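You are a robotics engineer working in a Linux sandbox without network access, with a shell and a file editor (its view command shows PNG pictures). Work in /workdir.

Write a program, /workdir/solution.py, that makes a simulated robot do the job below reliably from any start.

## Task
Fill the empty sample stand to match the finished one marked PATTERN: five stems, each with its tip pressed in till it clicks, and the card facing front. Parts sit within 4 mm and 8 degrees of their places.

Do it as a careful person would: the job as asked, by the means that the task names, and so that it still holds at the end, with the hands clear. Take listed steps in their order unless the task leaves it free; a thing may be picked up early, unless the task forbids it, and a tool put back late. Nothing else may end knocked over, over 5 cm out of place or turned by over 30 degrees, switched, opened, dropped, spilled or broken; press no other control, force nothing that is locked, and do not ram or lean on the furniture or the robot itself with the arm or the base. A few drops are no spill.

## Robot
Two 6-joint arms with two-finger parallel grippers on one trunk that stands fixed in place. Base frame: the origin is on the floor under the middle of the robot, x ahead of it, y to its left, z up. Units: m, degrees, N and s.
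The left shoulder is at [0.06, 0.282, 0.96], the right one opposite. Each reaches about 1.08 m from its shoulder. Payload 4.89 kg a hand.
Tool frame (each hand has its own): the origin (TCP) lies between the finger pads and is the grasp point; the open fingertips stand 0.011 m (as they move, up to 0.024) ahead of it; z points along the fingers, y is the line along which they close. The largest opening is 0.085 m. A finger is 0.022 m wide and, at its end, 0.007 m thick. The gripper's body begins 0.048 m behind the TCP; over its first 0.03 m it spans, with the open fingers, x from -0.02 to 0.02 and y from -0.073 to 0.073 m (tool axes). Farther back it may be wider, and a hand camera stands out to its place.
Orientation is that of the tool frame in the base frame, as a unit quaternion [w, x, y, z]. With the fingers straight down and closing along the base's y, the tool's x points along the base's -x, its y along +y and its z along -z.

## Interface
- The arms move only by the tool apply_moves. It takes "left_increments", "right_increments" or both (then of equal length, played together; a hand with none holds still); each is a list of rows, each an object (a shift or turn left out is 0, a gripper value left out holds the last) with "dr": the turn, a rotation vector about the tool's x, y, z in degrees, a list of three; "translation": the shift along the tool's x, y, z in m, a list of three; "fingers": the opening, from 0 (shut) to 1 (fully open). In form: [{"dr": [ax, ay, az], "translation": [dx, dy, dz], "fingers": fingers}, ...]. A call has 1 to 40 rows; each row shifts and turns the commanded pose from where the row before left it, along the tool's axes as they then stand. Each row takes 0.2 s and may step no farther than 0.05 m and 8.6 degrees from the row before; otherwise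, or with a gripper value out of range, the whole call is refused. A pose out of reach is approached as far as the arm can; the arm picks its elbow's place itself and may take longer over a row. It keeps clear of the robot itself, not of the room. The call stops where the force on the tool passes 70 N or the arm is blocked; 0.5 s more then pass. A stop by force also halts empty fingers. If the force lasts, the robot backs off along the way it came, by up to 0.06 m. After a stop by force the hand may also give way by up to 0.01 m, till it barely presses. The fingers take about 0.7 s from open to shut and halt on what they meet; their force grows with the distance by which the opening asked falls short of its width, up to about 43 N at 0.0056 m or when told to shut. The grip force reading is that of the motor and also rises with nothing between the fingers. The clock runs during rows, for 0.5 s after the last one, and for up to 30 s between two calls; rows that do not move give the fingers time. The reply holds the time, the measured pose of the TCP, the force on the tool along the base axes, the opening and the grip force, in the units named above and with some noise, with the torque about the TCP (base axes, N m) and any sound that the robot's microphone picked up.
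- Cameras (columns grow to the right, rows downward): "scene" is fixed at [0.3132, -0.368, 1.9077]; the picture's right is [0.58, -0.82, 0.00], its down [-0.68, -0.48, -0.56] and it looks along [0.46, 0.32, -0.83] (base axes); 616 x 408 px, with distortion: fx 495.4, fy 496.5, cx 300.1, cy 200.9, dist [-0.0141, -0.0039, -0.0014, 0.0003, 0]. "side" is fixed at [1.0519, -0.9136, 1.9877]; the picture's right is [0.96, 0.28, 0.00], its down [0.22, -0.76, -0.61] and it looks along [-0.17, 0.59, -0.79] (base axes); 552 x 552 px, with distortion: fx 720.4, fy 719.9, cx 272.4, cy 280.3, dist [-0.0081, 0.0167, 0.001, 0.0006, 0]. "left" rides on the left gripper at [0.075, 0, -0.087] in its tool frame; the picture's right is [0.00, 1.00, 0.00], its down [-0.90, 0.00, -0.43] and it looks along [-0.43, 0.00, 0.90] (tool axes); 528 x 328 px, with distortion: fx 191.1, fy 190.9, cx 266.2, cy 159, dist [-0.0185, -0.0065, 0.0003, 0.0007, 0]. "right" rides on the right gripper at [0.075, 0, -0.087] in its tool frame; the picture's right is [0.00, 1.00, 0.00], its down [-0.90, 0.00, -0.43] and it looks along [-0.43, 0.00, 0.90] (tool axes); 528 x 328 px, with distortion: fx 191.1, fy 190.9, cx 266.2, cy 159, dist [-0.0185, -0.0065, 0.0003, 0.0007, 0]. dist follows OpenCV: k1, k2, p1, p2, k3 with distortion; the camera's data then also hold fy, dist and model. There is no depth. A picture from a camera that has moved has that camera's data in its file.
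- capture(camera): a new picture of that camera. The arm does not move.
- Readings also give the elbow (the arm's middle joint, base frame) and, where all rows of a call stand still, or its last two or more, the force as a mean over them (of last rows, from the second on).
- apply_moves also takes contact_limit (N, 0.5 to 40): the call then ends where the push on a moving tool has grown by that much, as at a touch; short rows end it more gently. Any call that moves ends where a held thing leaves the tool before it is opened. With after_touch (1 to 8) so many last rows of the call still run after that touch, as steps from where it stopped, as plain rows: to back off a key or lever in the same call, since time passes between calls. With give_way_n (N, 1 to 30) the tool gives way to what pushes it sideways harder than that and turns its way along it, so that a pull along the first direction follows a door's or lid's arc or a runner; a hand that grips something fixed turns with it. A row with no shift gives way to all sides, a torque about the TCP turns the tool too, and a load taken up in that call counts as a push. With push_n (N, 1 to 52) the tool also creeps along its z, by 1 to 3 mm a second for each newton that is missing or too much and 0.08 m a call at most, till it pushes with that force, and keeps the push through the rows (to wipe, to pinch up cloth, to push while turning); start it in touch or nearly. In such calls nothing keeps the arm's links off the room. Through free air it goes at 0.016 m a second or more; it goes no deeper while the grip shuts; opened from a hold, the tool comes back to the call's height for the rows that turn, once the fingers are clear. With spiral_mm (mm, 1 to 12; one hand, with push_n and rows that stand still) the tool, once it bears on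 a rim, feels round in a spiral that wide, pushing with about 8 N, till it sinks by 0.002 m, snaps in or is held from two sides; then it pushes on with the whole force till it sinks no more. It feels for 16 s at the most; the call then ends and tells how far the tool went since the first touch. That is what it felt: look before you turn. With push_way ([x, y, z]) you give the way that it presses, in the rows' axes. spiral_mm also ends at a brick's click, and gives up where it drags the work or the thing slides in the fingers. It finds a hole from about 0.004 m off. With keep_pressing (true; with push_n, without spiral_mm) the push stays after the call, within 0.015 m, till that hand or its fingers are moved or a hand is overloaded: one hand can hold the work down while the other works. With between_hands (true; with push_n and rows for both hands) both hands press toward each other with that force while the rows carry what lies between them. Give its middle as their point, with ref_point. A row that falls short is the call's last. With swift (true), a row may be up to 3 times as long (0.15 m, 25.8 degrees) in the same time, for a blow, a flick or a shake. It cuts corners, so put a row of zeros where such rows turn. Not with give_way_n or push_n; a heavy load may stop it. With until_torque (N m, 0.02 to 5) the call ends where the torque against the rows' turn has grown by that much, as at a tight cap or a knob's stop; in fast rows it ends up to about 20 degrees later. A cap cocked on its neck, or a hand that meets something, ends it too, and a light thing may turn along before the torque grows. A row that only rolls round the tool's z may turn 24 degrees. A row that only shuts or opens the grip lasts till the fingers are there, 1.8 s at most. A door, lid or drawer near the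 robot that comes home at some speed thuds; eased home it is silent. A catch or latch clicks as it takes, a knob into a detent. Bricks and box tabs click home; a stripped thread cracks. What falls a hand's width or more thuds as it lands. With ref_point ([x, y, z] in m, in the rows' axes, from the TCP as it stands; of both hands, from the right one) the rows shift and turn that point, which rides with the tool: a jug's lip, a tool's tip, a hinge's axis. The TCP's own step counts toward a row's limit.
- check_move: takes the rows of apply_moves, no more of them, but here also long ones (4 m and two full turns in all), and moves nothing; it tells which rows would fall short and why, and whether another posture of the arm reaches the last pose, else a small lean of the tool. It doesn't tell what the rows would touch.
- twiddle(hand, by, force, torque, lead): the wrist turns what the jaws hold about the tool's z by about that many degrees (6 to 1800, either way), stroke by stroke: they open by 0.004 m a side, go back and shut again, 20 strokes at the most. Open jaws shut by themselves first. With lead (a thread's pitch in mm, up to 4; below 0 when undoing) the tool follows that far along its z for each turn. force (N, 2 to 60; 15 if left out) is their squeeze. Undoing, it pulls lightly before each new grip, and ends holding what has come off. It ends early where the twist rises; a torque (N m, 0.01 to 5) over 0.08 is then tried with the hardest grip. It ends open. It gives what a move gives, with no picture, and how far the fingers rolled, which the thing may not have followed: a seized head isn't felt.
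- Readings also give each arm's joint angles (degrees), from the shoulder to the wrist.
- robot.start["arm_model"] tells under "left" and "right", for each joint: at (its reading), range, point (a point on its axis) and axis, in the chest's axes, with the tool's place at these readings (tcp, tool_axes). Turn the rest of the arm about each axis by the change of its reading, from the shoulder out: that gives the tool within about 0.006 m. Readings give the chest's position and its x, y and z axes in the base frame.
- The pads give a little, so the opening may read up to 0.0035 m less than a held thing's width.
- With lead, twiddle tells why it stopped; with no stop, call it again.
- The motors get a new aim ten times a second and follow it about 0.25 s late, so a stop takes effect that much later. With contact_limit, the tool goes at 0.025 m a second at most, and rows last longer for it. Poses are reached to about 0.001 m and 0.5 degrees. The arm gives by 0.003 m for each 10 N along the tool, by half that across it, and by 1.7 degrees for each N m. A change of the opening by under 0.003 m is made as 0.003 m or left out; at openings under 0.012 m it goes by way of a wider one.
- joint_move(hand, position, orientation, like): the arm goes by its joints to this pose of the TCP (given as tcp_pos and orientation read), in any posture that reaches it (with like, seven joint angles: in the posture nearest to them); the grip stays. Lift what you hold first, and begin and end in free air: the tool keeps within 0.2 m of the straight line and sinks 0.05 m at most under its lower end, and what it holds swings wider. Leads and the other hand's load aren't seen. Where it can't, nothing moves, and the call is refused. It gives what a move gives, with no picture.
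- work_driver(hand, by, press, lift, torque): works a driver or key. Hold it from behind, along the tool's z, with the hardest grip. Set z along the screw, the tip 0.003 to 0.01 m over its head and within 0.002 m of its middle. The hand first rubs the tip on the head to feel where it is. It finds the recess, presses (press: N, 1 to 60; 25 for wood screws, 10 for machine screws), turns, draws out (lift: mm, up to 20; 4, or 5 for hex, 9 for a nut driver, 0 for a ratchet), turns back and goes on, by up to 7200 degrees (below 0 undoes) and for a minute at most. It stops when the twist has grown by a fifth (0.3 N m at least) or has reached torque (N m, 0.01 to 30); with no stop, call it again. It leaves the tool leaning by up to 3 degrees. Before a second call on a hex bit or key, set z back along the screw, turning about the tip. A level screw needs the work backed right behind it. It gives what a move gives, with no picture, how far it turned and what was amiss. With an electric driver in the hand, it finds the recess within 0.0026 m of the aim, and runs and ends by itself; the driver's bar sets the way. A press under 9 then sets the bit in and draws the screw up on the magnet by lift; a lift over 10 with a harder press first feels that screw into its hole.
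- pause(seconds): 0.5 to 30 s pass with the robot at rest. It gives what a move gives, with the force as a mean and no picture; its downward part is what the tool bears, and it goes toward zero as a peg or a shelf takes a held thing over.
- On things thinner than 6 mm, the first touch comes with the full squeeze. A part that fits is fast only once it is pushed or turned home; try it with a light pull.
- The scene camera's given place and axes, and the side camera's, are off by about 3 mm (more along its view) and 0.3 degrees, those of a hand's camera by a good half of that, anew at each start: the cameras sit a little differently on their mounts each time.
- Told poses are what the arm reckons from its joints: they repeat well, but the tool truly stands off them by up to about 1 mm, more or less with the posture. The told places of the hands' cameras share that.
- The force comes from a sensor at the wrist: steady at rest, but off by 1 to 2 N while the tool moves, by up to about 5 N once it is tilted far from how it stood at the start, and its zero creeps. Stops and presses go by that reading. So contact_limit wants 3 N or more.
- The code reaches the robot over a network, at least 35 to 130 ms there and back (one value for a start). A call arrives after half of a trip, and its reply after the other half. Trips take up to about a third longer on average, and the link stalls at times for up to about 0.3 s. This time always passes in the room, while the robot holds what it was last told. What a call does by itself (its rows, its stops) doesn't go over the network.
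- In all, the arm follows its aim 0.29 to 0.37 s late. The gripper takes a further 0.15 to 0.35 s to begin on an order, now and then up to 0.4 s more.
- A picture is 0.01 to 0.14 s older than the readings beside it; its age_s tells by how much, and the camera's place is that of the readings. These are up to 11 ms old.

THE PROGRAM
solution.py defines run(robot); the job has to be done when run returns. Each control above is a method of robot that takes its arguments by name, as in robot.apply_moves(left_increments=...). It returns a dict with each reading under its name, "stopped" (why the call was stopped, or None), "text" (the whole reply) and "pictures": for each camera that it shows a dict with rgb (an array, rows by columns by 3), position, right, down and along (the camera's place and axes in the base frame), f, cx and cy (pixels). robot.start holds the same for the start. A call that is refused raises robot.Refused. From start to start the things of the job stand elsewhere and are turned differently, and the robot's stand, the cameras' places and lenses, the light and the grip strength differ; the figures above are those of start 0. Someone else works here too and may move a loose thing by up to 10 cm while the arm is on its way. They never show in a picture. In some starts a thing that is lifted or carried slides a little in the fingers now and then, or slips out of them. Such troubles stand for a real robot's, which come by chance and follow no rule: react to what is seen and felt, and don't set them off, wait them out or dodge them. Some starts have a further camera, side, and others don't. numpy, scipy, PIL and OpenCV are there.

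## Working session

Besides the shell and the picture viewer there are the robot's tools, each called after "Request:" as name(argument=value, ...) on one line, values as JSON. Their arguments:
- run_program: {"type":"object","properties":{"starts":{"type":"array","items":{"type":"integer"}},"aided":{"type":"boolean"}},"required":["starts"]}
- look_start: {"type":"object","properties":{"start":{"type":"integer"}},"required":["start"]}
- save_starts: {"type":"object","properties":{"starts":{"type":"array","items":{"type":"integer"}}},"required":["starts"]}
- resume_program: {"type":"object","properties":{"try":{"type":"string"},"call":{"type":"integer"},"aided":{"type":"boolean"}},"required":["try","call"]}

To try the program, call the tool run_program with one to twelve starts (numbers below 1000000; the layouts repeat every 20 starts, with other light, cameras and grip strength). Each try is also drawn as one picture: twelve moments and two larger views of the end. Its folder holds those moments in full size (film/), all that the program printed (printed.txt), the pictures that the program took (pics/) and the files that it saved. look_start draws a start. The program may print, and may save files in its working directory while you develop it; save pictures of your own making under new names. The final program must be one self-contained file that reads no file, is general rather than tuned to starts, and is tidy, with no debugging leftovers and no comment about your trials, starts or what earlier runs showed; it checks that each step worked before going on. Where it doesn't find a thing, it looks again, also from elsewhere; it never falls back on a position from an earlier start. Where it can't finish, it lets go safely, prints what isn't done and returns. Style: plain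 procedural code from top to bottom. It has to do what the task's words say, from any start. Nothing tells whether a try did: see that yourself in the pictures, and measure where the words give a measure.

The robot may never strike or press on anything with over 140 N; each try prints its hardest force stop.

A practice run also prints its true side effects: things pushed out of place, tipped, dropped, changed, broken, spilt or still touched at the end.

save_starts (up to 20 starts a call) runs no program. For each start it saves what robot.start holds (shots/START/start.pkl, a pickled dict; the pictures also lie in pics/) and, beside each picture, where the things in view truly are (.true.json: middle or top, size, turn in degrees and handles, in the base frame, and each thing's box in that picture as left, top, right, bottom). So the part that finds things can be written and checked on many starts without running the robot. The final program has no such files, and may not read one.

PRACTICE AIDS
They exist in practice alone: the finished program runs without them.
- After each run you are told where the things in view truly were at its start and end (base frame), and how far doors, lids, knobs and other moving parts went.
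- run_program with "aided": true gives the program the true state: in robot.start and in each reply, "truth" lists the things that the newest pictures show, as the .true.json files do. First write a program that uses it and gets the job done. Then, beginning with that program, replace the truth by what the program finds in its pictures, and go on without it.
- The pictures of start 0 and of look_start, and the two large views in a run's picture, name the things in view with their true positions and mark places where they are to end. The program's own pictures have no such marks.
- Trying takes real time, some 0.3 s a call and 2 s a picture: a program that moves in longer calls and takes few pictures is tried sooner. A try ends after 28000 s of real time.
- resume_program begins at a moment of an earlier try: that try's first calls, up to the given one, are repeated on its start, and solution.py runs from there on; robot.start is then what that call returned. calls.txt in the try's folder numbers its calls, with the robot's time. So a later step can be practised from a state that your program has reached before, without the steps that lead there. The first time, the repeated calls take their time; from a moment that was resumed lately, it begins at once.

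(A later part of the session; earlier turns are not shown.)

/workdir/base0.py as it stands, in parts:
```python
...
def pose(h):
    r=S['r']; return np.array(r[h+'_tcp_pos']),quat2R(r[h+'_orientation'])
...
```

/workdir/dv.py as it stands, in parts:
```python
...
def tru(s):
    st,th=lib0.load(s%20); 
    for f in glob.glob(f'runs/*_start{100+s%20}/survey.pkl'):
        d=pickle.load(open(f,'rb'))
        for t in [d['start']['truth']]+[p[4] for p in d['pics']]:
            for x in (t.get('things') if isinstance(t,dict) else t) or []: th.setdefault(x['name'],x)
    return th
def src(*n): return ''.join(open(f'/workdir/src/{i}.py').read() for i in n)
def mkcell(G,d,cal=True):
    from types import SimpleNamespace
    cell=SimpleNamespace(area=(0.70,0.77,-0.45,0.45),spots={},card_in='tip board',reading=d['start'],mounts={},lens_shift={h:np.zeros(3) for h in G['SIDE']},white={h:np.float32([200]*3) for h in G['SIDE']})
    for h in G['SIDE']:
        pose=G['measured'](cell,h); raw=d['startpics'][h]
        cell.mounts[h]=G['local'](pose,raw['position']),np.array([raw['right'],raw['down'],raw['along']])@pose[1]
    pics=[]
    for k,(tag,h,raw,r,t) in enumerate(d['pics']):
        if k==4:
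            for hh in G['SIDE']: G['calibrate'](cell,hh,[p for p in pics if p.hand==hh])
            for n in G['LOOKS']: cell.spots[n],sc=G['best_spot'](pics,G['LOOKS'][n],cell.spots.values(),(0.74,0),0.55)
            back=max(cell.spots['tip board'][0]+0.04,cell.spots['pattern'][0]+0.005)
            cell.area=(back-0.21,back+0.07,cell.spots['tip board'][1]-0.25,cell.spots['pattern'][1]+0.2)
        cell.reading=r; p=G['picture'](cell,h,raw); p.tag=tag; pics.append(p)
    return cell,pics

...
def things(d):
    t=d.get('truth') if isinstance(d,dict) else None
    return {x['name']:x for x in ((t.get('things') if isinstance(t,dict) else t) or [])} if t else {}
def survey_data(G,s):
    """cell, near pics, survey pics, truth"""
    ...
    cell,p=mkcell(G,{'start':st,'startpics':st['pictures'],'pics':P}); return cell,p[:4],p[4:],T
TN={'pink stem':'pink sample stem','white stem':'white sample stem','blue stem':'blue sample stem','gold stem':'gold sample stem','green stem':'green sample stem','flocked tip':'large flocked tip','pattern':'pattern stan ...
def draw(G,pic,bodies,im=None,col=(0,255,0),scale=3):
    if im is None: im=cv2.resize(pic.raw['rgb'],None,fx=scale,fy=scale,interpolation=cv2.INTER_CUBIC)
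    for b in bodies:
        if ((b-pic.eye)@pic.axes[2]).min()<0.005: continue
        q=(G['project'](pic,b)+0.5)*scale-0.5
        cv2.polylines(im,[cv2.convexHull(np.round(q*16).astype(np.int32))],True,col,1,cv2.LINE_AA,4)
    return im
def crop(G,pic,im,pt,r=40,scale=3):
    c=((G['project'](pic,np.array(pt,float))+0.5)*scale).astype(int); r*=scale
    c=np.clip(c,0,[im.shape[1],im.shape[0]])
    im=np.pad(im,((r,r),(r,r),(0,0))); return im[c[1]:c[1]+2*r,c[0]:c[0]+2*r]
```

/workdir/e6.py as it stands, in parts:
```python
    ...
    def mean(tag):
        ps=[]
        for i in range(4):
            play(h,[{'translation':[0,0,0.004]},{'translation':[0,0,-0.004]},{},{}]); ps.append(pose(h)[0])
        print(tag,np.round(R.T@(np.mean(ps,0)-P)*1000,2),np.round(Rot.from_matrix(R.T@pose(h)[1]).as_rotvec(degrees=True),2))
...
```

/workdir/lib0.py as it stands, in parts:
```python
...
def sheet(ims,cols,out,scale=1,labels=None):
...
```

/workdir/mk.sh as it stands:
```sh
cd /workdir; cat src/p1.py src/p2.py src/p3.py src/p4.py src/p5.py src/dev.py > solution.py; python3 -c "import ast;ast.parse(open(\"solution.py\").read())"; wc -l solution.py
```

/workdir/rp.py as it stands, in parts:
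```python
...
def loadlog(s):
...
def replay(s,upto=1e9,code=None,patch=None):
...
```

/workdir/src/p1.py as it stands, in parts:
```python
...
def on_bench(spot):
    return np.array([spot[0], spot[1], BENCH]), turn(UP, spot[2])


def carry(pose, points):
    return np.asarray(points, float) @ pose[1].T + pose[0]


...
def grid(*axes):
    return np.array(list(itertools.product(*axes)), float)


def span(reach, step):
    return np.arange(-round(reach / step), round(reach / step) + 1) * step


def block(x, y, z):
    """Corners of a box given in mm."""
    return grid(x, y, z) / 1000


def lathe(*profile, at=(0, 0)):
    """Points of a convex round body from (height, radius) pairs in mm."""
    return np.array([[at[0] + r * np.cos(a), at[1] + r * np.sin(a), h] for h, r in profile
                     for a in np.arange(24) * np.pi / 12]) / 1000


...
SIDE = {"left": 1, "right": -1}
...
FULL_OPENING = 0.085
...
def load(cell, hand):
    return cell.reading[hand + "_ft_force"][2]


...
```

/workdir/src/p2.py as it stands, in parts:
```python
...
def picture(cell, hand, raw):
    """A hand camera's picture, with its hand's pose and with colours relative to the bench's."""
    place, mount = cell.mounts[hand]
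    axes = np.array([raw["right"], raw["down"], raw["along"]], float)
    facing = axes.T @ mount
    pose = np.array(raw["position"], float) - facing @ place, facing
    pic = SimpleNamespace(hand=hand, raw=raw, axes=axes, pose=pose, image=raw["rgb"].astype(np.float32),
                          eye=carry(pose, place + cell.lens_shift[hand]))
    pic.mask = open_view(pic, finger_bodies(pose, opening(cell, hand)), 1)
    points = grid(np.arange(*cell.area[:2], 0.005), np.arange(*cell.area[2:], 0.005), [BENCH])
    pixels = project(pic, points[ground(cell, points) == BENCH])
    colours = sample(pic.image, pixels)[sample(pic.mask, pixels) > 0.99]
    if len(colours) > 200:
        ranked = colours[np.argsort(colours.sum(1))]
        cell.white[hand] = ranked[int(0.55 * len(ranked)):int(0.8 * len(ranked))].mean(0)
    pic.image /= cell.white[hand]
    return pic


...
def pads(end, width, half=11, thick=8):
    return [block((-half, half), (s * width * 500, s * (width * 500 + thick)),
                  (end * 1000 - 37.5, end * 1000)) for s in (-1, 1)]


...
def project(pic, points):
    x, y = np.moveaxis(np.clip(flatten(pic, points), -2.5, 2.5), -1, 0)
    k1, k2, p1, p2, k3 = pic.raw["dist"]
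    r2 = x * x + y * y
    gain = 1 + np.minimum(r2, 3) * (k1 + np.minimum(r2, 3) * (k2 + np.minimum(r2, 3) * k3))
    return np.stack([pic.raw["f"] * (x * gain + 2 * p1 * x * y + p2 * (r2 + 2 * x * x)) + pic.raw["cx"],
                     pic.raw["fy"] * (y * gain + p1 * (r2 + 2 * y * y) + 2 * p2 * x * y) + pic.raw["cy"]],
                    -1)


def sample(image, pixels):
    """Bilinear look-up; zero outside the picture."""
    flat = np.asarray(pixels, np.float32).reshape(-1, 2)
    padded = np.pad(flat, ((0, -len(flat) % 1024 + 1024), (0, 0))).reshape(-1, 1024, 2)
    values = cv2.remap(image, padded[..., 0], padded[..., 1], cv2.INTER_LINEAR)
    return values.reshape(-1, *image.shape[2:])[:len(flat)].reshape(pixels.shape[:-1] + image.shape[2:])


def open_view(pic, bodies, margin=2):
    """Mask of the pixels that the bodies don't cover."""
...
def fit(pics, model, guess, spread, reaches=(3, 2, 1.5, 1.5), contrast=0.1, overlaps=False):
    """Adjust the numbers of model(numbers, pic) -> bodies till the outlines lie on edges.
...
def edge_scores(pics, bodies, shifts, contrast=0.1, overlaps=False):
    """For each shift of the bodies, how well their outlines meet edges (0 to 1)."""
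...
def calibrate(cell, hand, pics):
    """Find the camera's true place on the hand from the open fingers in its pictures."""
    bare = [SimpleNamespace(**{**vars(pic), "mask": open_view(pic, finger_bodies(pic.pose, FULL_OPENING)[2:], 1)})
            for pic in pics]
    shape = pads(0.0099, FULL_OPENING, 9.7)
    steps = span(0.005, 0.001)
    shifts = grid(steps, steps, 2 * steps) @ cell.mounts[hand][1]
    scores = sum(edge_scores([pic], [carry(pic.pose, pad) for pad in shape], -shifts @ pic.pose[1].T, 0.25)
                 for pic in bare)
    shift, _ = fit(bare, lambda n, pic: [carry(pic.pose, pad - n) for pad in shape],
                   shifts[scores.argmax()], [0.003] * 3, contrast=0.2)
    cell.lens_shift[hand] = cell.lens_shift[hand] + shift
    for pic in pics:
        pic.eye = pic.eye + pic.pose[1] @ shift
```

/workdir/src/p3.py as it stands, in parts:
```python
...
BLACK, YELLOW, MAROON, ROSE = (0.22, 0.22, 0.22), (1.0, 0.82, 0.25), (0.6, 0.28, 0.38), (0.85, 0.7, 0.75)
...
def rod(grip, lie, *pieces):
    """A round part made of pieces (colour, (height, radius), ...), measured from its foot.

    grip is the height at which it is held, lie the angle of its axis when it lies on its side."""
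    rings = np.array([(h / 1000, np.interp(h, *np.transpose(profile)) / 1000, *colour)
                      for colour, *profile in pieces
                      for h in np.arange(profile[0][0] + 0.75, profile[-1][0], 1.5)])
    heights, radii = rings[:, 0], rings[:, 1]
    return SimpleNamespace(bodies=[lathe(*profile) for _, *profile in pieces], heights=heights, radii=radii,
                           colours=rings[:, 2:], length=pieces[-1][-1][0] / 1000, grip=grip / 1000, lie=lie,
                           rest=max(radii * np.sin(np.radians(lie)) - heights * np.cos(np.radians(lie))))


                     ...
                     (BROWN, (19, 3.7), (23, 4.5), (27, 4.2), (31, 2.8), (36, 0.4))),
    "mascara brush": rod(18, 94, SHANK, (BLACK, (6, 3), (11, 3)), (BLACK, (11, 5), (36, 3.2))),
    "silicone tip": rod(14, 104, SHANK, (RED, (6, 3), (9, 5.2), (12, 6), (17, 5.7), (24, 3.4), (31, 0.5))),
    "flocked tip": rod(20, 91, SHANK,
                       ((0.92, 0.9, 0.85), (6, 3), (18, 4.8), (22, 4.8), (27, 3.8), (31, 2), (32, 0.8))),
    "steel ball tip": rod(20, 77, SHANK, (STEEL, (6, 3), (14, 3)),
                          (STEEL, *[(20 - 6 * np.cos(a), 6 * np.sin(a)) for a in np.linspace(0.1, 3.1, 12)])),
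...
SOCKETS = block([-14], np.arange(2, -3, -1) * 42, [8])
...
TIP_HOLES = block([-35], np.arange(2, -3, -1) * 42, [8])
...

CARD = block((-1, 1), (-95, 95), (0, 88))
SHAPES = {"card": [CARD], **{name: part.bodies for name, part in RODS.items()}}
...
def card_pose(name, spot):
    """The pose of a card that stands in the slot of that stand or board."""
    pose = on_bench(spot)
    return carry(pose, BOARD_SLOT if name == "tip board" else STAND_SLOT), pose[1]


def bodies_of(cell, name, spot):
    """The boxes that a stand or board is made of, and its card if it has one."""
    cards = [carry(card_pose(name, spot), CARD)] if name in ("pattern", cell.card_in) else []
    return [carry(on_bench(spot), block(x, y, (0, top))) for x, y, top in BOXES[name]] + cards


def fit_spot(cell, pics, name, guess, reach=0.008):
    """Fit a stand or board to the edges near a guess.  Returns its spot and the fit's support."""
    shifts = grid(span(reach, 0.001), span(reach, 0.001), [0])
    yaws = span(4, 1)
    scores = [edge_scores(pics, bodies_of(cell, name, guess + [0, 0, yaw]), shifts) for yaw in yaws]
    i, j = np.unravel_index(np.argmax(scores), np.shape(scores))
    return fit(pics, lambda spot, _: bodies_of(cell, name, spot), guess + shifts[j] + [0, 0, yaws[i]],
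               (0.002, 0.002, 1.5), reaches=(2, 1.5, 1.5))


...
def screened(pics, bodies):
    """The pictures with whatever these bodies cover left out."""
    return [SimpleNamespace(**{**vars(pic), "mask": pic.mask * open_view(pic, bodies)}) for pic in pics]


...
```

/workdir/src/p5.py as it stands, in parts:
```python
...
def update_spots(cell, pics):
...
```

View /workdir/v/a.png

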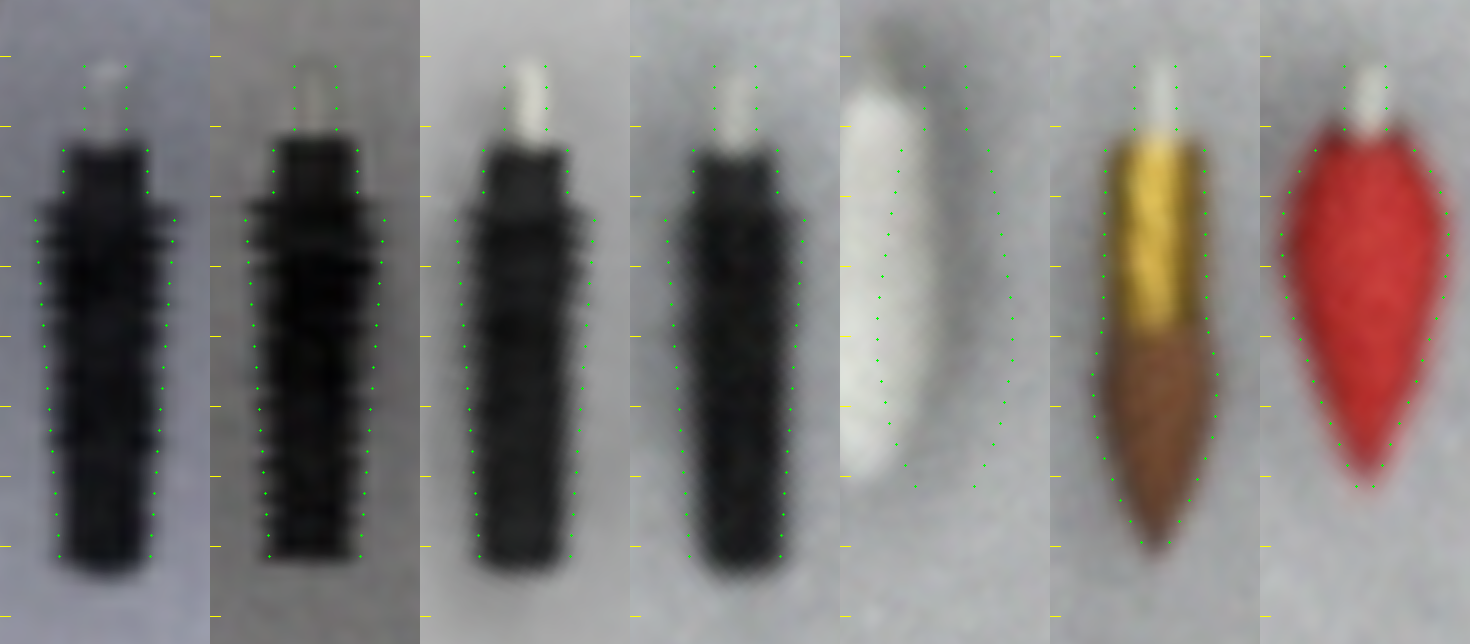

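```bash
cd /workdir && cat > t15.py <<'E'
from rp import *
for s,upto in ((123,275),(122,170)):
    out={'left':[],'right':[]}
    def patch(G):
        pc=G['picture']
        def f(cell,hand,raw):
            pic=pc(cell,hand,raw)
            pts=G['grid'](np.arange(*cell.area[:2],0.005),np.arange(*cell.area[2:],0.005),[0.75]); pts=pts[G['ground'](cell,pts)==0.75]
            cov=[b for n,sp in cell.spots.items() for b in G['bodies_of'](cell,n,sp)]
            m=pic.mask*G['open_view'](pic,cov); px=G['project'](pic,pts); ok=G['sample'](m,px)>0.99
            c=G['sample'](raw['rgb'].astype(np.float32),px)[ok].mean(1)
            out[hand].append('%d:%d/%d(%d)m%d'%(len(G['REC'].log)-1,cell.white[hand].mean(),np.percentile(c,68) if len(c) else 0,len(c),raw['rgb'].mean()))
            return pic
        G['picture']=f
    replay(s,upto,patch=patch)
    for h in out: print(h,' '.join(out[h][:8]+out[h][8::2]))
E
python3 t15.py
```

```text
replay stops at 275
left 4:162/162(2700)m91 6:178/179(2175)m92 14:196/200(3539)m128 16:182/186(3177)m120 18:180/184(4024)m113 20:186/196(3984)m124 32:169/172(2240)m113 46:217/219(1994)m117 48:188/190(1727)m106 60:188/192(3630)m111 64:194/197(2553)m118 76:193/195(1484)m106 80:185/193(2917)m123 91:155/162(3470)m99 105:156/181(1337)m109 111:142/166(1335)m100 120:187/197(2916)m125 131:135/160(1162)m97 137:151/180(1205)m108 152:148/172(1200)m103 158:130/153(1184)m91 165:149/175(1155)m106 179:154/179(1148)m106 199:101/160(351)m85 205:104/168(351)m89 236:149/170(836)m94 242:161/185(836)m100 270:136/157(776)m85
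right 9:164/163(2578)m84 11:137/136(1857)m68 23:171/178(4206)m113 25:154/158(4165)m99 27:149/153(2886)m95 29:141/145(3157)m90 35:155/161(1447)m107 37:157/159(1336)m86 39:147/147(2446)m86 43:163/165(2222)m92 55:170/174(3499)m101 67:148/154(1678)m97 71:163/171(2779)m102 92:96/153(426)m74 109:148/159(1687)m87 115:145/161(1684)m90 132:145/164(1871)m90 138:143/155(1869)m83 156:135/162(1785)m87 163:130/155(1784)m83 180:129/158(1811)m81 189:149/150(1158)m78 201:153/160(2105)m73 207:161/168(2178)m78 235:169/175(2719)m90 241:164/171(2635)m88 261:143/155(1751)m94 272:169/174(2970)m91
replay stops at 170
left 4:149/153(2700)m131 6:147/150(2182)m129 14:197/203(3275)m133 16:196/201(3199)m125 18:220/236(3638)m136 20:189/200(3972)m128 36:214/222(2934)m129 44:170/181(3200)m103 47:179/189(3124)m109 61:146/169(999)m99 67:170/197(1012)m117 77:199/207(2960)m122 88:151/186(826)m107 94:140/171(836)m97 102:158/191(849)m109 116:133/172(645)m96 122:133/172(669)m97 136:130/163(585)m92 142:135/169(589)m97 162:84/184(165)m104 168:73/167(165)m91
right 9:119/121(2557)m110 11:130/130(1835)m104 23:168/176(4465)m117 25:183/189(4114)m117 27:156/161(2776)m97 29:157/163(3344)m108 31:144/146(929)m93 33:174/180(2101)m102 45:72/153(263)m80 62:162/183(1275)m94 68:150/177(1280)m92 86:167/189(1338)m96 92:146/180(1343)m92 100:147/178(1343)m90 117:145/179(1485)m89 123:126/170(1478)m96 140:110/160(1356)m90 146:101/149(1351)m84 161:184/189(1835)m93 167:163/167(1837)m80
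```

```bash
cd /workdir && cat > t16.py <<'E'
from dv import *
import time,sys
exec(src('p1','p2','p3','p4','p5'))
def note(*a): pass
np.set_printoptions(precision=1,suppress=True,linewidth=200)
for s in map(int,sys.argv[1:]):
    cell,near,far,T=survey_data(globals(),s); T={**tru(s),**T}; cell.placed=set()
    update_spots(cell,far); out=[]
    for n,sp in cell.spots.items():
        t=T.get(TN.get(n,n)) or T.get('header card')
        if n=='tip board' and n not in T: out.append('tb? %s'%((card_pose(n,sp)[0][:2]-t['centre'][:2])*1000)); continue
        if TN.get(n,n) not in T: continue
        out.append('%s %s'%(n,(sp[:2]-t['centre'][:2])*1000))
    print(s,*out)
E
(python3 t16.py 100 101 102 103 104 105 106 107 108 109 > v/o1.txt &  python3 t16.py 110 111 112 113 114 115 116 117 118 119 > v/o2.txt; wait); cat v/o1.txt v/o2.txt; cat > t12.py <<'E'
from rp import *
G=replay(123,30); L=loadlog(123)
ims=[]
def patch(G):
    fs=G['fit_spot']
    def f(cell,pics,name,guess,reach=0.008):
        r=fs(cell,pics,name,guess,reach)
        if name=='tip board':
            print(guess,r)
            for p in pics[:2]: ims.append(crop(G,p,draw(G,p,G['bodies_of'](cell,name,r[0])),[*r[0][:2],0.77],125,3)[::-1,::-1])
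        return r
    G['fit_spot']=f
replay(123,30,patch=patch); sheet(ims,2,'v/a.png',1)
for n,k,d in L[:30]:
    for a,b in things(d).items():
        if a in('header card','tip board','large flocked tip','steel ball tip'): print(a,b['centre'])
    if things(d): break
E
python3 t12.py
```

```text
100 pattern [13.9  1.1] stand [-1.6 -0.2] tip board [-2.7 -1.2] stem board [-1.6  0.7]
101 pattern [14.2 -0.3] stand [-2.1  0.3] tip board [-3.3  0. ] stem board [-1.6  0.1]
102 pattern [14.6  0.3] stand [-0.7  0.2] tip board [-0.3 -0.3] stem board [-1.   0.4]
103 pattern [14.  -2.1] stand [ 0.2 -0.8] tip board [-2.8 -0.5] stem board [-0.8 -0.2]
104 pattern [13.9  1.2] stand [-0.6  1.1] tip board [-0.1  0.1] stem board [-0.5  1.1]
105 pattern [13.9 -1.8] stand [-1.4  1.6] tip board [-1.4  1. ] stem board [-0.7 -0.8]
106 pattern [13.6 -3.8] stand [-1.2 -0.9] tip board [-2.2 -1.6] stem board [-1.4 -1.7]
107 pattern [15.6  1.7] stand [-1.  -1.2] tip board [-2.5 -1.5] stem board [-0.6  0.3]
108 pattern [15.  -2.8] stand [-1.1 -1.1] tip board [-2.  -0.4] stem board [-0.2 -0.2]
109 pattern [13.4 -1.5] stand [-1.4 -0.7] tip board [-2.5 -1.5] stem board [-1.4 -0.7]
110 pattern [15.2  1.1] stand [ 0.1 -0.2] tip board [-2.5 -0.4] stem board [-0.2 -0.7]
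111 pattern [14.5  2.3] stand [-1.8 -0.6] tip board [-2.8 -0.5] stem board [-1.3 -0. ]
112 pattern [14.4 -0.8] stand [-1.   0.4] tip board [-1.2 -0.5] stem board [-1.6  0.1]
113 pattern [14.7 -2.7] stand [-1.  -0.4] tip board [-1.9 -0.7] stem board [-0.9  0.6]
114 pattern [15.2  1. ] stand [-1.7 -0.6] tip board [-3.1  0.3] stem board [-0.9  0.6]
115 pattern [15.1 -1. ] stand [-0.9  0. ] tip board [ 0.7 -1.2] stem board [-0.8 -0.3]
116 pattern [14.3  1.3] stand [-0.4 -0.8] tip board [ 0.3 -0.7] stem board [-1.6 -0.6]
117 pattern [14.8 -0.2] stand [-1.3 -0.3] tip board [-2.4 -0.9] stem board [-0.4 -0.6]
118 pattern [16.1  0.5] stand [-0.7  0.1] tip board [-2.5 -1.3] stem board [-0.2  0.4]
119 pattern [15.3  1. ] stand [-0.5 -0.2] tip board [-2.6  0. ] stem board [-0.9  0. ]
replay stops at 30
[ 0.76  -0.212  3.   ] (array([ 0.761, -0.212,  3.935]), 0.4851212203502655)
replay stops at 30
header card [0.803, -0.208, 0.808]
large flocked tip [0.732, -0.255, 0.774]
steel ball tip [0.729, -0.213, 0.771]
tip board [0.764, -0.211, 0.765]
```

View /workdir/v/a.png

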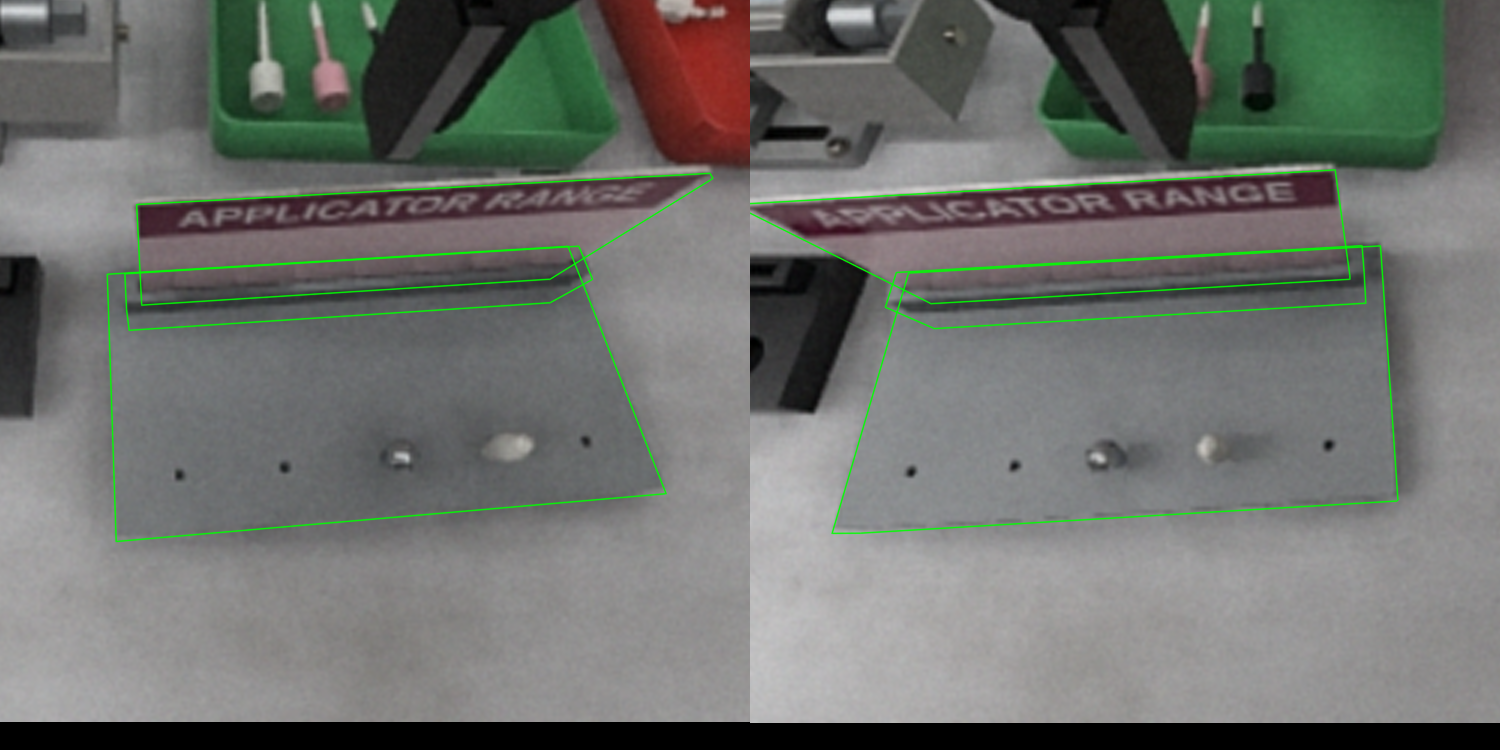

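```bash
cd /workdir && cp -r src src_old2 && python3 - <<'E'
import re
def sub(f,a,b):
    s=open(f).read(); assert s.count(a)==1,(f,a,s.count(a)); open(f,'w').write(s.replace(a,b))
sub('src/p2.py','''    colours = sample(pic.image, pixels)[sample(pic.mask, pixels) > 0.99]
    if len(colours) > 200:''','''    bare = pic.mask * open_view(pic, [body for name in cell.spots for body in bodies_of(cell, name, cell.spots[name])])
    colours = sample(pic.image, pixels)[sample(bare, pixels) > 0.99]
    if len(colours) > 100:''')
sub('src/p3.py','''CARD = block((-1, 1), (-95, 95), (0, 88))''','''CARD = block((-1, -0.9), (-95, 95), (0, 88))''')
sub('src/p3.py','(BLACK, (11, 5), (36, 3.2))','(BLACK, (11, 4.5), (36, 3))')
sub('src/p3.py','((0.92, 0.9, 0.85), (6, 3)','((1.02, 1.0, 0.95), (6, 3)')
E
(python3 t16.py 100 101 102 103 104 105 106 107 108 109 > v/o1.txt &  python3 t16.py 110 111 112 113 114 115 116 117 118 119 > v/o2.txt; wait); cat v/o1.txt v/o2.txt | sed 's/pattern.*stand/stand/'; grep -n -i -o "header card[^}]*}" shots/0/pics/*scene*.true.json | head -2; python3 -c "
import json,glob
d=json.load(open(glob.glob('shots/0/pics/*scene*.true.json')[0]))
for t in (d['things'] if isinstance(d,dict) else d): print({k:v for k,v in t.items() if k in ('name','size','centre')})"
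```

```text
100 stand [-1.6 -0.2] tip board [-1.  -1.1] stem board [-1.6  0.7]
101 stand [-2.1  0.3] tip board [-2.1  0.1] stem board [-1.6  0.1]
102 stand [-0.7  0.2] tip board [-0.7 -0.4] stem board [-1.   0.4]
103 stand [ 0.2 -0.8] tip board [-2.9 -0.6] stem board [-0.8 -0.2]
104 stand [-0.6  1.1] tip board [-0.9  0.1] stem board [-0.5  1.1]
105 stand [-1.4  1.6] tip board [-2.4  1.1] stem board [-0.7 -0.8]
106 stand [-1.1 -0.9] tip board [-2.  -1.5] stem board [-1.4 -1.7]
107 stand [-1.  -1.2] tip board [-1.7 -0.8] stem board [-0.6  0.3]
108 stand [-1.1 -1.1] tip board [-0.7 -0.5] stem board [-0.2 -0.2]
109 stand [-1.4 -0.7] tip board [-2.  -1.4] stem board [-1.4 -0.7]
110 stand [ 0.1 -0.2] tip board [-1.  -0.4] stem board [-0.2 -0.7]
111 stand [-1.8 -0.6] tip board [-1.5 -0.4] stem board [-1.3 -0. ]
112 stand [-1.   0.4] tip board [-1.  -0.4] stem board [-1.6  0.1]
113 stand [-1.  -0.4] tip board [-1.8 -0.7] stem board [-0.9  0.6]
114 stand [-1.7 -0.6] tip board [-1.9 -0. ] stem board [-0.9  0.6]
115 stand [-0.9 -0. ] tip board [-0.8 -1.2] stem board [-0.8 -0.3]
116 stand [-0.4 -0.8] tip board [-1.5 -0.8] stem board [-1.6 -0.6]
117 stand [-1.3 -0.3] tip board [-0.8 -0.9] stem board [-0.4 -0.6]
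118 stand [-0.7  0.1] tip board [-0.5 -1.5] stem board [-0.2  0.4]
119 stand [-0.5 -0.2] tip board [-1.5  0. ] stem board [-0.9  0. ]
1:header card", "centre": [0.906, -0.38, 0.808], "size": [0.19, 0.002, 0.088], "yaw": -90.0, "tilt": 0, "foot_top_z": [0.764, 0.852], "box": [409, 261, 489, 317]}
{'name': 'empty sample stand', 'centre': [0.857, -0.108, 0.765], 'size': [0.22, 0.07, 0.031]}
{'name': 'header card', 'centre': [0.906, -0.38, 0.808], 'size': [0.19, 0.002, 0.088]}
{'name': 'pink sample stem', 'centre': [0.748, 0.11, 0.784], 'size': [0.018, 0.018, 0.054]}
{'name': 'white sample stem', 'centre': [0.758, 0.248, 0.784], 'size': [0.018, 0.018, 0.054]}
{'name': 'blue sample stem', 'centre': [0.744, 0.064, 0.784], 'size': [0.018, 0.018, 0.054]}
{'name': 'gold sample stem', 'centre': [0.755, 0.202, 0.784], 'size': [0.018, 0.018, 0.054]}
{'name': 'green sample stem', 'centre': [0.751, 0.156, 0.784], 'size': [0.018, 0.018, 0.054]}
{'name': 'mascara brush', 'centre': [0.938, -0.151, 0.754], 'size': [0.011, 0.011, 0.036]}
{'name': 'silicone tip', 'centre': [0.759, -0.403, 0.756], 'size': [0.012, 0.012, 0.031]}
{'name': 'large flocked tip', 'centre': [0.828, -0.464, 0.775], 'size': [0.01, 0.01, 0.032]}
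{'name': 'steel ball tip', 'centre': [0.831, -0.38, 0.771], 'size': [0.012, 0.012, 0.026]}
{'name': 'lip brush', 'centre': [0.769, -0.099, 0.754], 'size': [0.009, 0.009, 0.036]}
{'name': 'stem board', 'centre': [0.751, 0.156, 0.756], 'size': [0.23, 0.05, 0.012]}
{'name': 'flocked tip', 'centre': [0.787, 0.503, 0.757], 'size': [0.006, 0.005, 0.028]}
{'name': 'flocked tip', 'centre': [0.764, 0.529, 0.757], 'size': [0.006, 0.005, 0.028]}
{'name': 'flocked tip', 'centre': [0.781, 0.523, 0.757], 'size': [0.006, 0.005, 0.028]}
```

```bash
cd /workdir && cat > t16.py <<'E'
from dv import *
import time,sys
exec(src('p1','p2','p3','p4','p5'))
def note(*a): pass
np.set_printoptions(precision=1,suppress=True,linewidth=200)
for s in map(int,sys.argv[1:]):
    cell,near,far,T=survey_data(globals(),s); T={**tru(s),**T}; cell.placed=set()
    update_spots(cell,far); out=[]
    pickle.dump((cell,far,T),open('v/cell%d.pkl'%s,'wb'))
    sp=cell.spots['tip board']
    pics=sorted(far,key=lambda pic: np.linalg.norm(pic.eye[:2] - sp[:2] + [0.08, 0]))[:3]
    marks=lambda spot,_: [carry(on_bench(spot),lathe((14,1.9),at=h[:2]*1000)) for h in TIP_HOLES]
    sh=grid(span(0.004,0.0005),span(0.004,0.0005),[0]); g=sp+sh[edge_scores(pics,marks(sp,0),sh).argmax()]
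    sp2,sup=fit(pics,marks,g,(0.002,0.002,0.5),(2,1.5))
    print(s,'tb',(sp[:2]-T['tip board']['centre'][:2])*1000,(sp2[:2]-T['tip board']['centre'][:2])*1000,round(sup,2),end=' ')
    sp=cell.spots['stand']
    pics=sorted(far,key=lambda pic: np.linalg.norm(pic.eye[:2] - sp[:2] + [0.08, 0]))[:3]
    marks=lambda spot,_: [carry(on_bench(spot),lathe((18.8,9.9),at=h[:2]*1000)) for h in SOCKETS]
    g=sp+sh[edge_scores(pics,marks(sp,0),sh,0.04).argmax()]
    sp2,sup=fit(pics,marks,g,(0.002,0.002,0.5),(2,1.5),0.04)
    t=T['empty sample stand']['centre'][:2]
    print('st',(sp[:2]-t)*1000,(sp2[:2]-t)*1000,round(sup,2))
E
(python3 t16.py 100 101 102 103 104 105 106 107 108 109 > v/o1.txt &  python3 t16.py 110 111 112 113 114 115 116 117 118 119 > v/o2.txt; wait); cat v/o1.txt v/o2.txt
```

```text
100 tb [-1.  -1.1] [-1.4 -0.9] 0.68 st [-1.6 -0.2] [-2.  -0.1] 0.72
101 tb [-2.1  0.1] [-1.6  0.2] 0.71 st [-2.1  0.3] [-2.3  0.5] 0.75
102 tb [-0.7 -0.4] [-1.5  0.1] 0.6 st [-0.7  0.2] [-0.8  0.4] 0.78
103 tb [-2.9 -0.6] [-2.3 -0.7] 0.53 st [ 0.2 -0.8] [-0.6 -0.4] 0.64
104 tb [-0.9  0.1] [-1.3 -0.3] 0.69 st [-0.6  1.1] [-1.1  1.5] 0.76
105 tb [-2.4  1.1] [-1.8  1.1] 0.6 st [-1.4  1.6] [-2.5  0.5] 0.76
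106 tb [-2.  -1.5] [-1.9 -1.5] 0.59 st [-1.1 -0.9] [-1.5 -0.9] 0.84
107 tb [-1.7 -0.8] [-1.  -0.7] 0.69 st [-1.  -1.2] [-1.6 -0.8] 0.81
108 tb [-0.7 -0.5] [-1.  -0.6] 0.5 st [-1.1 -1.1] [-1.3 -0.8] 0.67
109 tb [-2.  -1.4] [-1.7 -1.3] 0.83 st [-1.4 -0.7] [-2.1 -1.1] 0.73
110 tb [-1.  -0.4] [-0.7 -0.1] 0.63 st [ 0.1 -0.2] [-1.  -0.1] 0.63
111 tb [-1.5 -0.4] [-2.2 -0.6] 0.65 st [-1.8 -0.6] [-2.4 -0.4] 0.84
112 tb [-1.  -0.4] [-0.5 -0.2] 0.55 st [-1.   0.4] [-1.8 -0. ] 0.65
113 tb [-1.8 -0.7] [-1.8 -0.6] 0.72 st [-1.  -0.4] [-1.4  0. ] 0.82
114 tb [-1.9 -0. ] [-1.9 -0. ] 0.76 st [-1.7 -0.6] [-2.3 -0.5] 0.58
115 tb [-0.8 -1.2] [-0.5 -0.8] 0.7 st [-0.9 -0. ] [-1.6 -0. ] 0.79
116 tb [-1.5 -0.8] [-1.2 -0.7] 0.71 st [-0.4 -0.8] [-0.7 -0.2] 0.77
117 tb [-0.8 -0.9] [-0.9 -0.6] 0.67 st [-1.3 -0.3] [-2.1 -0.3] 0.79
118 tb [-0.5 -1.5] [-0.6 -1.2] 0.67 st [-0.7  0.1] [-1.2  0.6] 0.82
119 tb [-1.5  0. ] [-1.4 -0.1] 0.56 st [-0.5 -0.2] [-1.  0.] 0.77
```

```bash
cd /workdir && cat > t17.py <<'E'
from dv import *
exec(src('p1','p2','p3','p4','p5'))
np.set_printoptions(precision=2,suppress=True,linewidth=200)
A={h:[] for h in SIDE}
for s in range(100,120):
    cell,far,T=pickle.load(open('v/cell%d.pkl'%s,'rb'))
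    for h in SIDE: A[h].append(cell.lens_shift[h]*1000)
for h in SIDE: print(h,np.mean(A[h],0),np.std(A[h],0))
print(cell.mounts)
# free 3-D fit of marks against truth, for each hand
for cal in (1,0):
  R=[]
  for s in range(100,120):
    cell,far,T=pickle.load(open('v/cell%d.pkl'%s,'rb'))
    if not cal:
        for p in far: p.eye=p.eye-p.pose[1]@cell.lens_shift[p.hand]
    sp=cell.spots['stand'].copy(); sp[:2]=T['empty sample stand']['centre'][:2]
    for p in far:
        marks=lambda n,_: [carry(on_bench(sp),lathe((18.8,9.9),at=h[:2]*1000))+[n[0],n[1],0] for h in SOCKETS]
        c=carry(on_bench(sp),SOCKETS[2])
        if np.linalg.norm(p.eye-c)>0.33: continue
        sh=grid(span(0.005,0.0005),span(0.005,0.0005),[0]); g=sh[edge_scores([p],marks([0,0],0),sh,0.04).argmax()][:2]
        n,sup=fit([p],marks,g,(0.002,0.002),(2,1.5),0.04)
        if sup>0.5: R.append([p.hand=='left',p.pose[1][0,2],*(n*1000),*(c-p.eye)*1000])
  R=np.array(R)
  for h in (0,1):
    for t in (0,1):
        m=(R[:,0]==h)&((R[:,1]>0.3)==t); print(cal,'left' if h else 'right','tilted' if t else 'upright',m.sum(),R[m,2:].mean(0),R[m,2:4].std(0))
E
python3 t17.py
```

```text
left [-0.05  0.62 -0.87] [1.35 0.94 2.  ]
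right [0.5  0.65 1.18] [1.56 0.72 1.89]
{'left': (array([ 0.08, -0.  , -0.09]), array([[ 0.  ,  1.  ,  0.  ],
       [-0.9 ,  0.  , -0.43],
       [-0.43,  0.  ,  0.9 ]])), 'right': (array([ 0.08, -0.  , -0.09]), array([[ 0.  ,  1.  ,  0.  ],
       [-0.9 ,  0.  , -0.43],
       [-0.43, -0.  ,  0.9 ]]))}
1 right upright 14 [  -1.66   -0.27   70.75  159.28 -253.05] [0.82 0.59]
1 right tilted 0 [nan nan nan nan nan] [nan nan]
1 left upright 20 [  -1.52    0.06   73.61  -65.72 -255.48] [0.5  0.69]
1 left tilted 4 [  -1.74    0.1   181.99  -55.81 -204.15] [1.2  0.52]
0 right upright 14 [  -0.77   -0.3    70.11  159.91 -254.11] [1.66 1.38]
0 right tilted 0 [nan nan nan nan nan] [nan nan]
0 left upright 20 [  -1.81   -0.28   73.6   -65.23 -254.41] [1.33 1.08]
0 left tilted 5 [  -2.79   -0.87  195.39  -55.93 -203.22] [0.79 1.04]/workdir/t17.py:28: RuntimeWarning: Mean of empty slice.
  m=(R[:,0]==h)&((R[:,1]>0.3)==t); print(cal,'left' if h else 'right','tilted' if t else 'upright',m.sum(),R[m,2:].mean(0),R[m,2:4].std(0))
numpy/_core/_methods.py:136: RuntimeWarning: invalid value encountered in divide
  ret = um.true_divide(
numpy/_core/_methods.py:222: RuntimeWarning: Degrees of freedom <= 0 for slice
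  ret = _var(a, axis=axis, dtype=dtype, out=out, ddof=ddof,
numpy/_core/_methods.py:180: RuntimeWarning: invalid value encountered in divide
  arrmean = um.true_divide(arrmean, div, out=arrmean,
numpy/_core/_methods.py:211: RuntimeWarning: invalid value encountered in divide
  ret = um.true_divide(
```

```bash
cd /workdir && cat > t17.py <<'E'
from dv import *
import sys
off=float(sys.argv[1])
exec(src('p1','p2','p3','p4','p5').replace('+ pic.raw["cx"]','+ pic.raw["cx"]+%f'%off).replace('+ pic.raw["cy"]','+ pic.raw["cy"]+%f'%off))
np.set_printoptions(precision=2,suppress=True,linewidth=200)
A={h:[] for h in SIDE}; R=[]
for s in range(100,120):
    c0,far0,T=pickle.load(open('v/cell%d.pkl'%s,'rb'))
    cell,near,far,_=survey_data(globals(),s); cell.spots=c0.spots
    for h in SIDE: A[h].append(cell.lens_shift[h]*1000)
    for name,tn,pts,z,r in (('stand','empty sample stand',SOCKETS,18.8,9.9),('tip board','tip board',TIP_HOLES,14,1.9)):
      sp=cell.spots[name].copy(); sp[:2]=T[tn]['centre'][:2]
      for p in far:
        marks=lambda n,_: [carry(on_bench(sp),lathe((z,r),at=h[:2]*1000))+[n[0],n[1],0] for h in pts]
        c=carry(on_bench(sp),pts[2])
        if np.linalg.norm(p.eye-c)>0.33: continue
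        sh=grid(span(0.005,0.0005),span(0.005,0.0005),[0]); g=sh[edge_scores([p],marks([0,0],0),sh,0.04).argmax()][:2]
        n,sup=fit([p],marks,g,(0.002,0.002),(2,1.5),0.04)
        if sup>0.45: R.append([p.hand=='left',p.pose[1][0,2],r<5,*(n*1000),*(c-p.eye)*1000])
for h in SIDE: print(off,h,np.mean(A[h],0),np.std(A[h],0))
R=np.array(R)
for h in (0,1):
  for k in (0,1):
    for t in (0,1):
        m=(R[:,0]==h)&((R[:,1]>0.3)==t)&(R[:,2]==k)
        if m.sum(): print(off,'left' if h else 'right','tipb' if k else 'stand','tilted' if t else 'upright',m.sum(),R[m,3:].mean(0),R[m,3:5].std(0))
E
(python3 t17.py 0 > v/o1.txt &  python3 t17.py -0.5 > v/o2.txt; wait); cat v/o1.txt v/o2.txt; cat start0/pics/000_left.json
```

```text
0.0 left [-0.05  0.62 -0.87] [1.35 0.94 2.  ]
0.0 right [0.5  0.65 1.18] [1.56 0.72 1.89]
0.0 right stand upright 14 [  -1.66   -0.27   70.75  159.28 -253.05] [0.82 0.59]
0.0 right tipb upright 35 [  -1.24   -0.39   39.01    3.09 -253.82] [0.59 0.62]
0.0 right tipb tilted 20 [  -1.23   -0.72  207.77    7.89 -200.35] [0.93 0.64]
0.0 left stand upright 20 [  -1.52    0.06   73.61  -65.72 -255.48] [0.5  0.69]
0.0 left stand tilted 6 [  -2.56    0.25  202.93  -58.21 -202.75] [1.59 0.6 ]
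-0.5 left [ 0.22  0.32 -0.74] [1.35 0.94 2.  ]
-0.5 right [0.78 0.35 1.32] [1.56 0.72 1.89]
-0.5 right stand upright 14 [  -1.31    0.18   71.03  159.59 -252.93] [0.8 0.6]
-0.5 right tipb upright 35 [  -0.91   -0.03   39.29    3.4  -253.69] [0.59 0.62]
-0.5 right tipb tilted 19 [  -0.7    -0.37  208.21    2.78 -200.05] [1.11 1.06]
-0.5 left stand upright 20 [  -1.16    0.4    73.88  -65.41 -255.34] [0.5  0.69]
-0.5 left stand tilted 5 [  -1.48    0.49  194.57  -56.52 -203.01] [1.14 0.45]
{"position": [0.5486, 0.2852, 1.0945], "right": [0.0019, 1.0, -0.0012], "down": [0.9022, -0.0013, 0.4313], "along": [0.4313, -0.0018, -0.9022], "f": 191.1, "cx": 266.2, "cy": 159.0, "fy": 190.9, "dist": [-0.0185, -0.0065, 0.0003, 0.0007, 0], "model": "radial", "age_s": 0.047}
```

```bash
cd /workdir && python3 - <<'E'
def sub(f,a,b):
    s=open(f).read(); assert s.count(a)==1,(f,a,s.count(a)); open(f,'w').write(s.replace(a,b))
sub('src/p2.py','''                    -1)


def sample''','''                    -1) - 0.5


def sample''')
sub('src/p2.py','pads(0.0099, FULL_OPENING, 9.7)','pads(0.0099, FULL_OPENING, 9.1)')
E
(python3 t17.py 0 > v/o1.txt & sed 's/exec(src(.p1.,.p2.,.p3.,.p4.,.p5.)/&.replace("pads(0.0099, FULL_OPENING, 9.1)","pads(0.0091, FULL_OPENING, 9.7)")/' t17.py > t17b.py; python3 t17b.py 0 > v/o2.txt; wait); cat v/o1.txt v/o2.txt
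```

```text
0.0 left [ 0.14  0.28 -1.07] [1.47 0.96 1.97]
0.0 right [0.56 0.41 1.09] [1.59 0.72 1.88]
0.0 right stand upright 14 [  -0.99    0.36   70.75  159.53 -253.12] [0.83 0.62]
0.0 right tipb upright 35 [  -0.63    0.05   39.04    3.34 -253.9 ] [0.61 0.62]
0.0 right tipb tilted 20 [  -0.29   -0.3   207.86    8.14 -200.41] [1.05 0.87]
0.0 left stand upright 20 [  -1.04    0.32   73.84  -65.39 -255.65] [0.62 0.62]
0.0 left stand tilted 5 [  -1.01    0.24  194.61  -56.39 -203.54] [1.08 0.41]
0.0 left [ 0.22  0.32 -1.56] [1.35 0.94 1.99]
0.0 right [0.78 0.35 0.52] [1.56 0.72 1.89]
0.0 right stand upright 13 [  -1.1     0.59   69.61  156.99 -253.85] [0.81 0.58]
0.0 right tipb upright 35 [  -0.79    0.06   39.29    3.4  -254.48] [0.58 0.73]
0.0 right tipb tilted 20 [  -0.21   -0.17  208.3     8.2  -200.84] [0.94 0.42]
0.0 left stand upright 20 [  -0.94    0.26   73.88  -65.41 -256.16] [0.51 0.68]
0.0 left stand tilted 4 [  -0.96    0.32  182.51  -55.52 -204.68] [1.13 0.43]
```

```bash
cd /workdir && grep -h "press" runs/019_start122/notes.txt | head -24 | awk '{printf "%s/%s  ", $3,$4}'; echo; for d in runs/01[678]*; do grep -h "press" $d/notes.txt | head -40 | awk '{printf "%s/%s%s  ", $3,$4,($5=="None"?"":$5)}'; echo; done; grep -c . runs/019_start123/calls.txt; sed -n '209,224p' runs/019_start123/calls.txt | cut -c1-200
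```

```text
-0.500/7.8  -0.600/6.8  -0.200/5.9  -0.100/4.9  -0.300/3.8  -0.600/1.9  -0.500/0.624  -0.500/-0.176  1.0/-0.776  4.0/-1.0  1.5/-3.5  1.9/-4.3  0.200/9.1  0.400/8.0  0.100/7.2  0.200/5.0  0.400/4.1  0.500/3.1  0.600/2.0  0.500/0.917  0.600/0.117  2.8/-0.156  4.5/-0.318  6.5/-0.490  



320
209 418.0 s apply_moves
210 419.3 s apply_moves
211 420.6 s apply_moves
212 421.9 s apply_moves
213 423.2 s apply_moves
214 424.5 s apply_moves
215 425.9 s apply_moves
216 427.2 s apply_moves
217 428.5 s apply_moves
218 430.0 s apply_moves
219 431.3 s apply_moves
220 432.6 s apply_moves
221 433.9 s apply_moves
222 435.3 s apply_moves
223 436.4 s apply_moves
224 437.7 s apply_movesgrep: runs/016_start122/notes.txt: No such file or directory
grep: runs/017_start122/notes.txt: No such file or directory
```

```bash
cd /workdir && cat > t18.py <<'E'
from rp import *
for s,upto in ((129,186),(126,92)):
    def patch(G):
        mv=G['move']
        def f(cell,hand,*g,**k):
            a0=cell.aim[hand][0].copy(); p0=G['measured'](cell,hand)[0]
            r=mv(cell,hand,*g,**k); p=G['measured'](cell,hand)[0]
            if cell.held and cell.held.hand==hand and g and np.linalg.norm(p-p0)<0.02 and len(G['REC'].log)>(85 if s==129 else 60):
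                print(len(G['REC'].log)-1,'touch' if k.get('touch') else '     ','cmd',((g[-1][0]-a0)*1000).round(1),'got',((p-p0)*1000).round(1),'off',((p-g[-1][0])*1000).round(1))
            return r
        G['move']=f
    replay(s,upto,patch=patch)
E
python3 t18.py | head -60
```

```text
93       cmd [ 3.2 -0.3 -7.1] got [ 3.4 -0.7 -7.2] off [ 0.1 -0.5 -0.5]
96       cmd [-0.6  0.2 -0.3] got [-0.4  0.5 -0.2] off [ 0.3 -0.2 -0.4]
99       cmd [ 1.6 -0.7  0.6] got [ 1.2 -0.6  0.3] off [-0.2 -0.1 -0.6]
102       cmd [-1.2  0.1 -0.1] got [-0.7  0.   0.2] off [ 0.3 -0.2 -0.3]
103 touch cmd [  0.    0.  -21.1] got [-0.4  0.  -5.4] off [-0.1 -0.2 15.4]
104       cmd [0.1 0.2 5.7] got [0.3 0.3 5.7] off [ 0.2  0.1 -0. ]
107       cmd [-0.4  0.6 -0.9] got [-0.4  0.9 -0.7] off [0.2 0.4 0.2]
110       cmd [-0.5  0.3 -0.2] got [-0.1  0.1  0.2] off [0.5 0.2 0.6]
113       cmd [1.8 0.2 0.3] got [ 1.5 -0.4  0. ] off [ 0.2 -0.3  0.3]
116       cmd [-0.3 -0.8  0.1] got [ 0.3 -0.6  0.1] off [ 0.8 -0.2  0.3]
117 touch cmd [  0.    0.  -20.7] got [-0.1  0.  -4.7] off [ 0.7 -0.2 16.3]
118       cmd [-0.7  0.2  4.4] got [-1.1  0.6  4.8] off [-0.4  0.4  0.4]
121       cmd [-0.2 -0.7 -0.2] got [ 0.  -0.5 -0.1] off [-0.2  0.6  0.5]
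124 touch cmd [  0.   0. -21.] got [-0.1 -0.3 -5.3] off [-0.3  0.3 16.1]
125       cmd [ 0.3 -0.3  4.9] got [0.4 0.1 4.7] off [ 0.1  0.4 -0.2]
128       cmd [1.7 0.1 0.8] got [1.6 0.3 1.1] off [-0.   0.5  0.2]
131 touch cmd [  0.   0. -21.] got [ -0.7  -0.4 -14.6] off [-0.7  0.1  6.6]
145       cmd [ 0.5 -0.5 -9.3] got [ 0.4 -0.9 -9.3] off [ 0.5 -0.3  0. ]
148       cmd [0.5 0.4 0.4] got [-0.4  0.5  0.9] off [-0.4 -0.2  0.5]
151       cmd [ 0.6  0.1 -0.1] got [ 1.1  0.2 -0.9] off [ 0.1 -0.2 -0.3]
154 touch cmd [  0.    0.  -20.2] got [-0.4 -0.3 -5.1] off [-0.3 -0.5 14.8]
155       cmd [0.3 0.5 5.4] got [1.2 0.8 5.6] off [0.9 0.3 0.2]
158       cmd [-0.8 -0.5  0.1] got [-1.1 -0.6  0.2] off [0.6 0.2 0.2]
161       cmd [1.1 0.  0. ] got [1.  0.3 0.3] off [0.4 0.5 0.4]
164       cmd [-0.6  0.4 -0.3] got [-0.5  0.1 -0.4] off [0.5 0.2 0.3]
167 touch cmd [  0.    0.  -20.8] got [-0.3  0.1 -5.4] off [ 0.2  0.3 15.7]
168       cmd [-0.2 -0.3  5.1] got [-0.3 -0.3  5.5] off [-0.1  0.   0.4]
171       cmd [ 1.1  0.8 -0.5] got [ 1.3  0.5 -0.9] off [ 0.1 -0.2 -0. ]
174       cmd [-0.6  0.3  0.6] got [-0.6  1.1  0.4] off [ 0.1  0.6 -0.2]
177       cmd [ 0.4 -0.8  0. ] got [ 0.8 -1.3  0.3] off [0.5 0.  0.1]
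180       cmd [-1.  -0.6 -0.1] got [-1.  -0.6  0.1] off [0.5 0.1 0.3]
181 touch cmd [  0.   0. -21.] got [-0.4 -0.3 -5.8] off [ 0.1 -0.2 15.5]
182       cmd [-0.1  0.2  5.5] got [0.  0.2 5.4] off [ 0.1  0.  -0.1]
185 touch cmd [  0.    0.  -20.5] got [ 0.1 -0.1 -5.4] off [ 0.3 -0.1 15.1]
replay stops at 186
70       cmd [ 1.3 -0.3 -9.3] got [ 1.8 -0.5 -8.9] off [0.6 0.  0.5]
73       cmd [-2.9  1.4 -0.7] got [-3.   1.2 -1.1] off [ 0.5 -0.2  0.1]
76 touch cmd [  0.    0.  -20.7] got [-0.4  0.4 -6.4] off [ 0.1  0.2 14.4]
77       cmd [-0.1 -0.2  6.3] got [ 0.4 -0.3  7.2] off [ 0.5 -0.1  0.9]
80       cmd [-0.2 -0.  -0. ] got [-0.2  0.   0. ] off [ 0.4 -0.1  0.9]
83 touch cmd [  0.    0.  -21.7] got [-0.5  0.5 -6.9] off [-0.   0.4 15.8]
84       cmd [ 0.  -0.4  6. ] got [ 0.3 -1.1  6.2] off [ 0.3 -0.7  0.2]
87 touch cmd [  0.    0.  -20.9] got [-0.1  0.6 -6.2] off [ 0.2 -0.1 14.9]
88       cmd [-0.2  0.1  6. ] got [0.1 0.1 6.4] off [ 0.3 -0.   0.4]
91 touch cmd [  0.   0. -21.] got [-0.1  0.2 -6.4] off [ 0.2  0.2 15. ]
replay stops at 92
```

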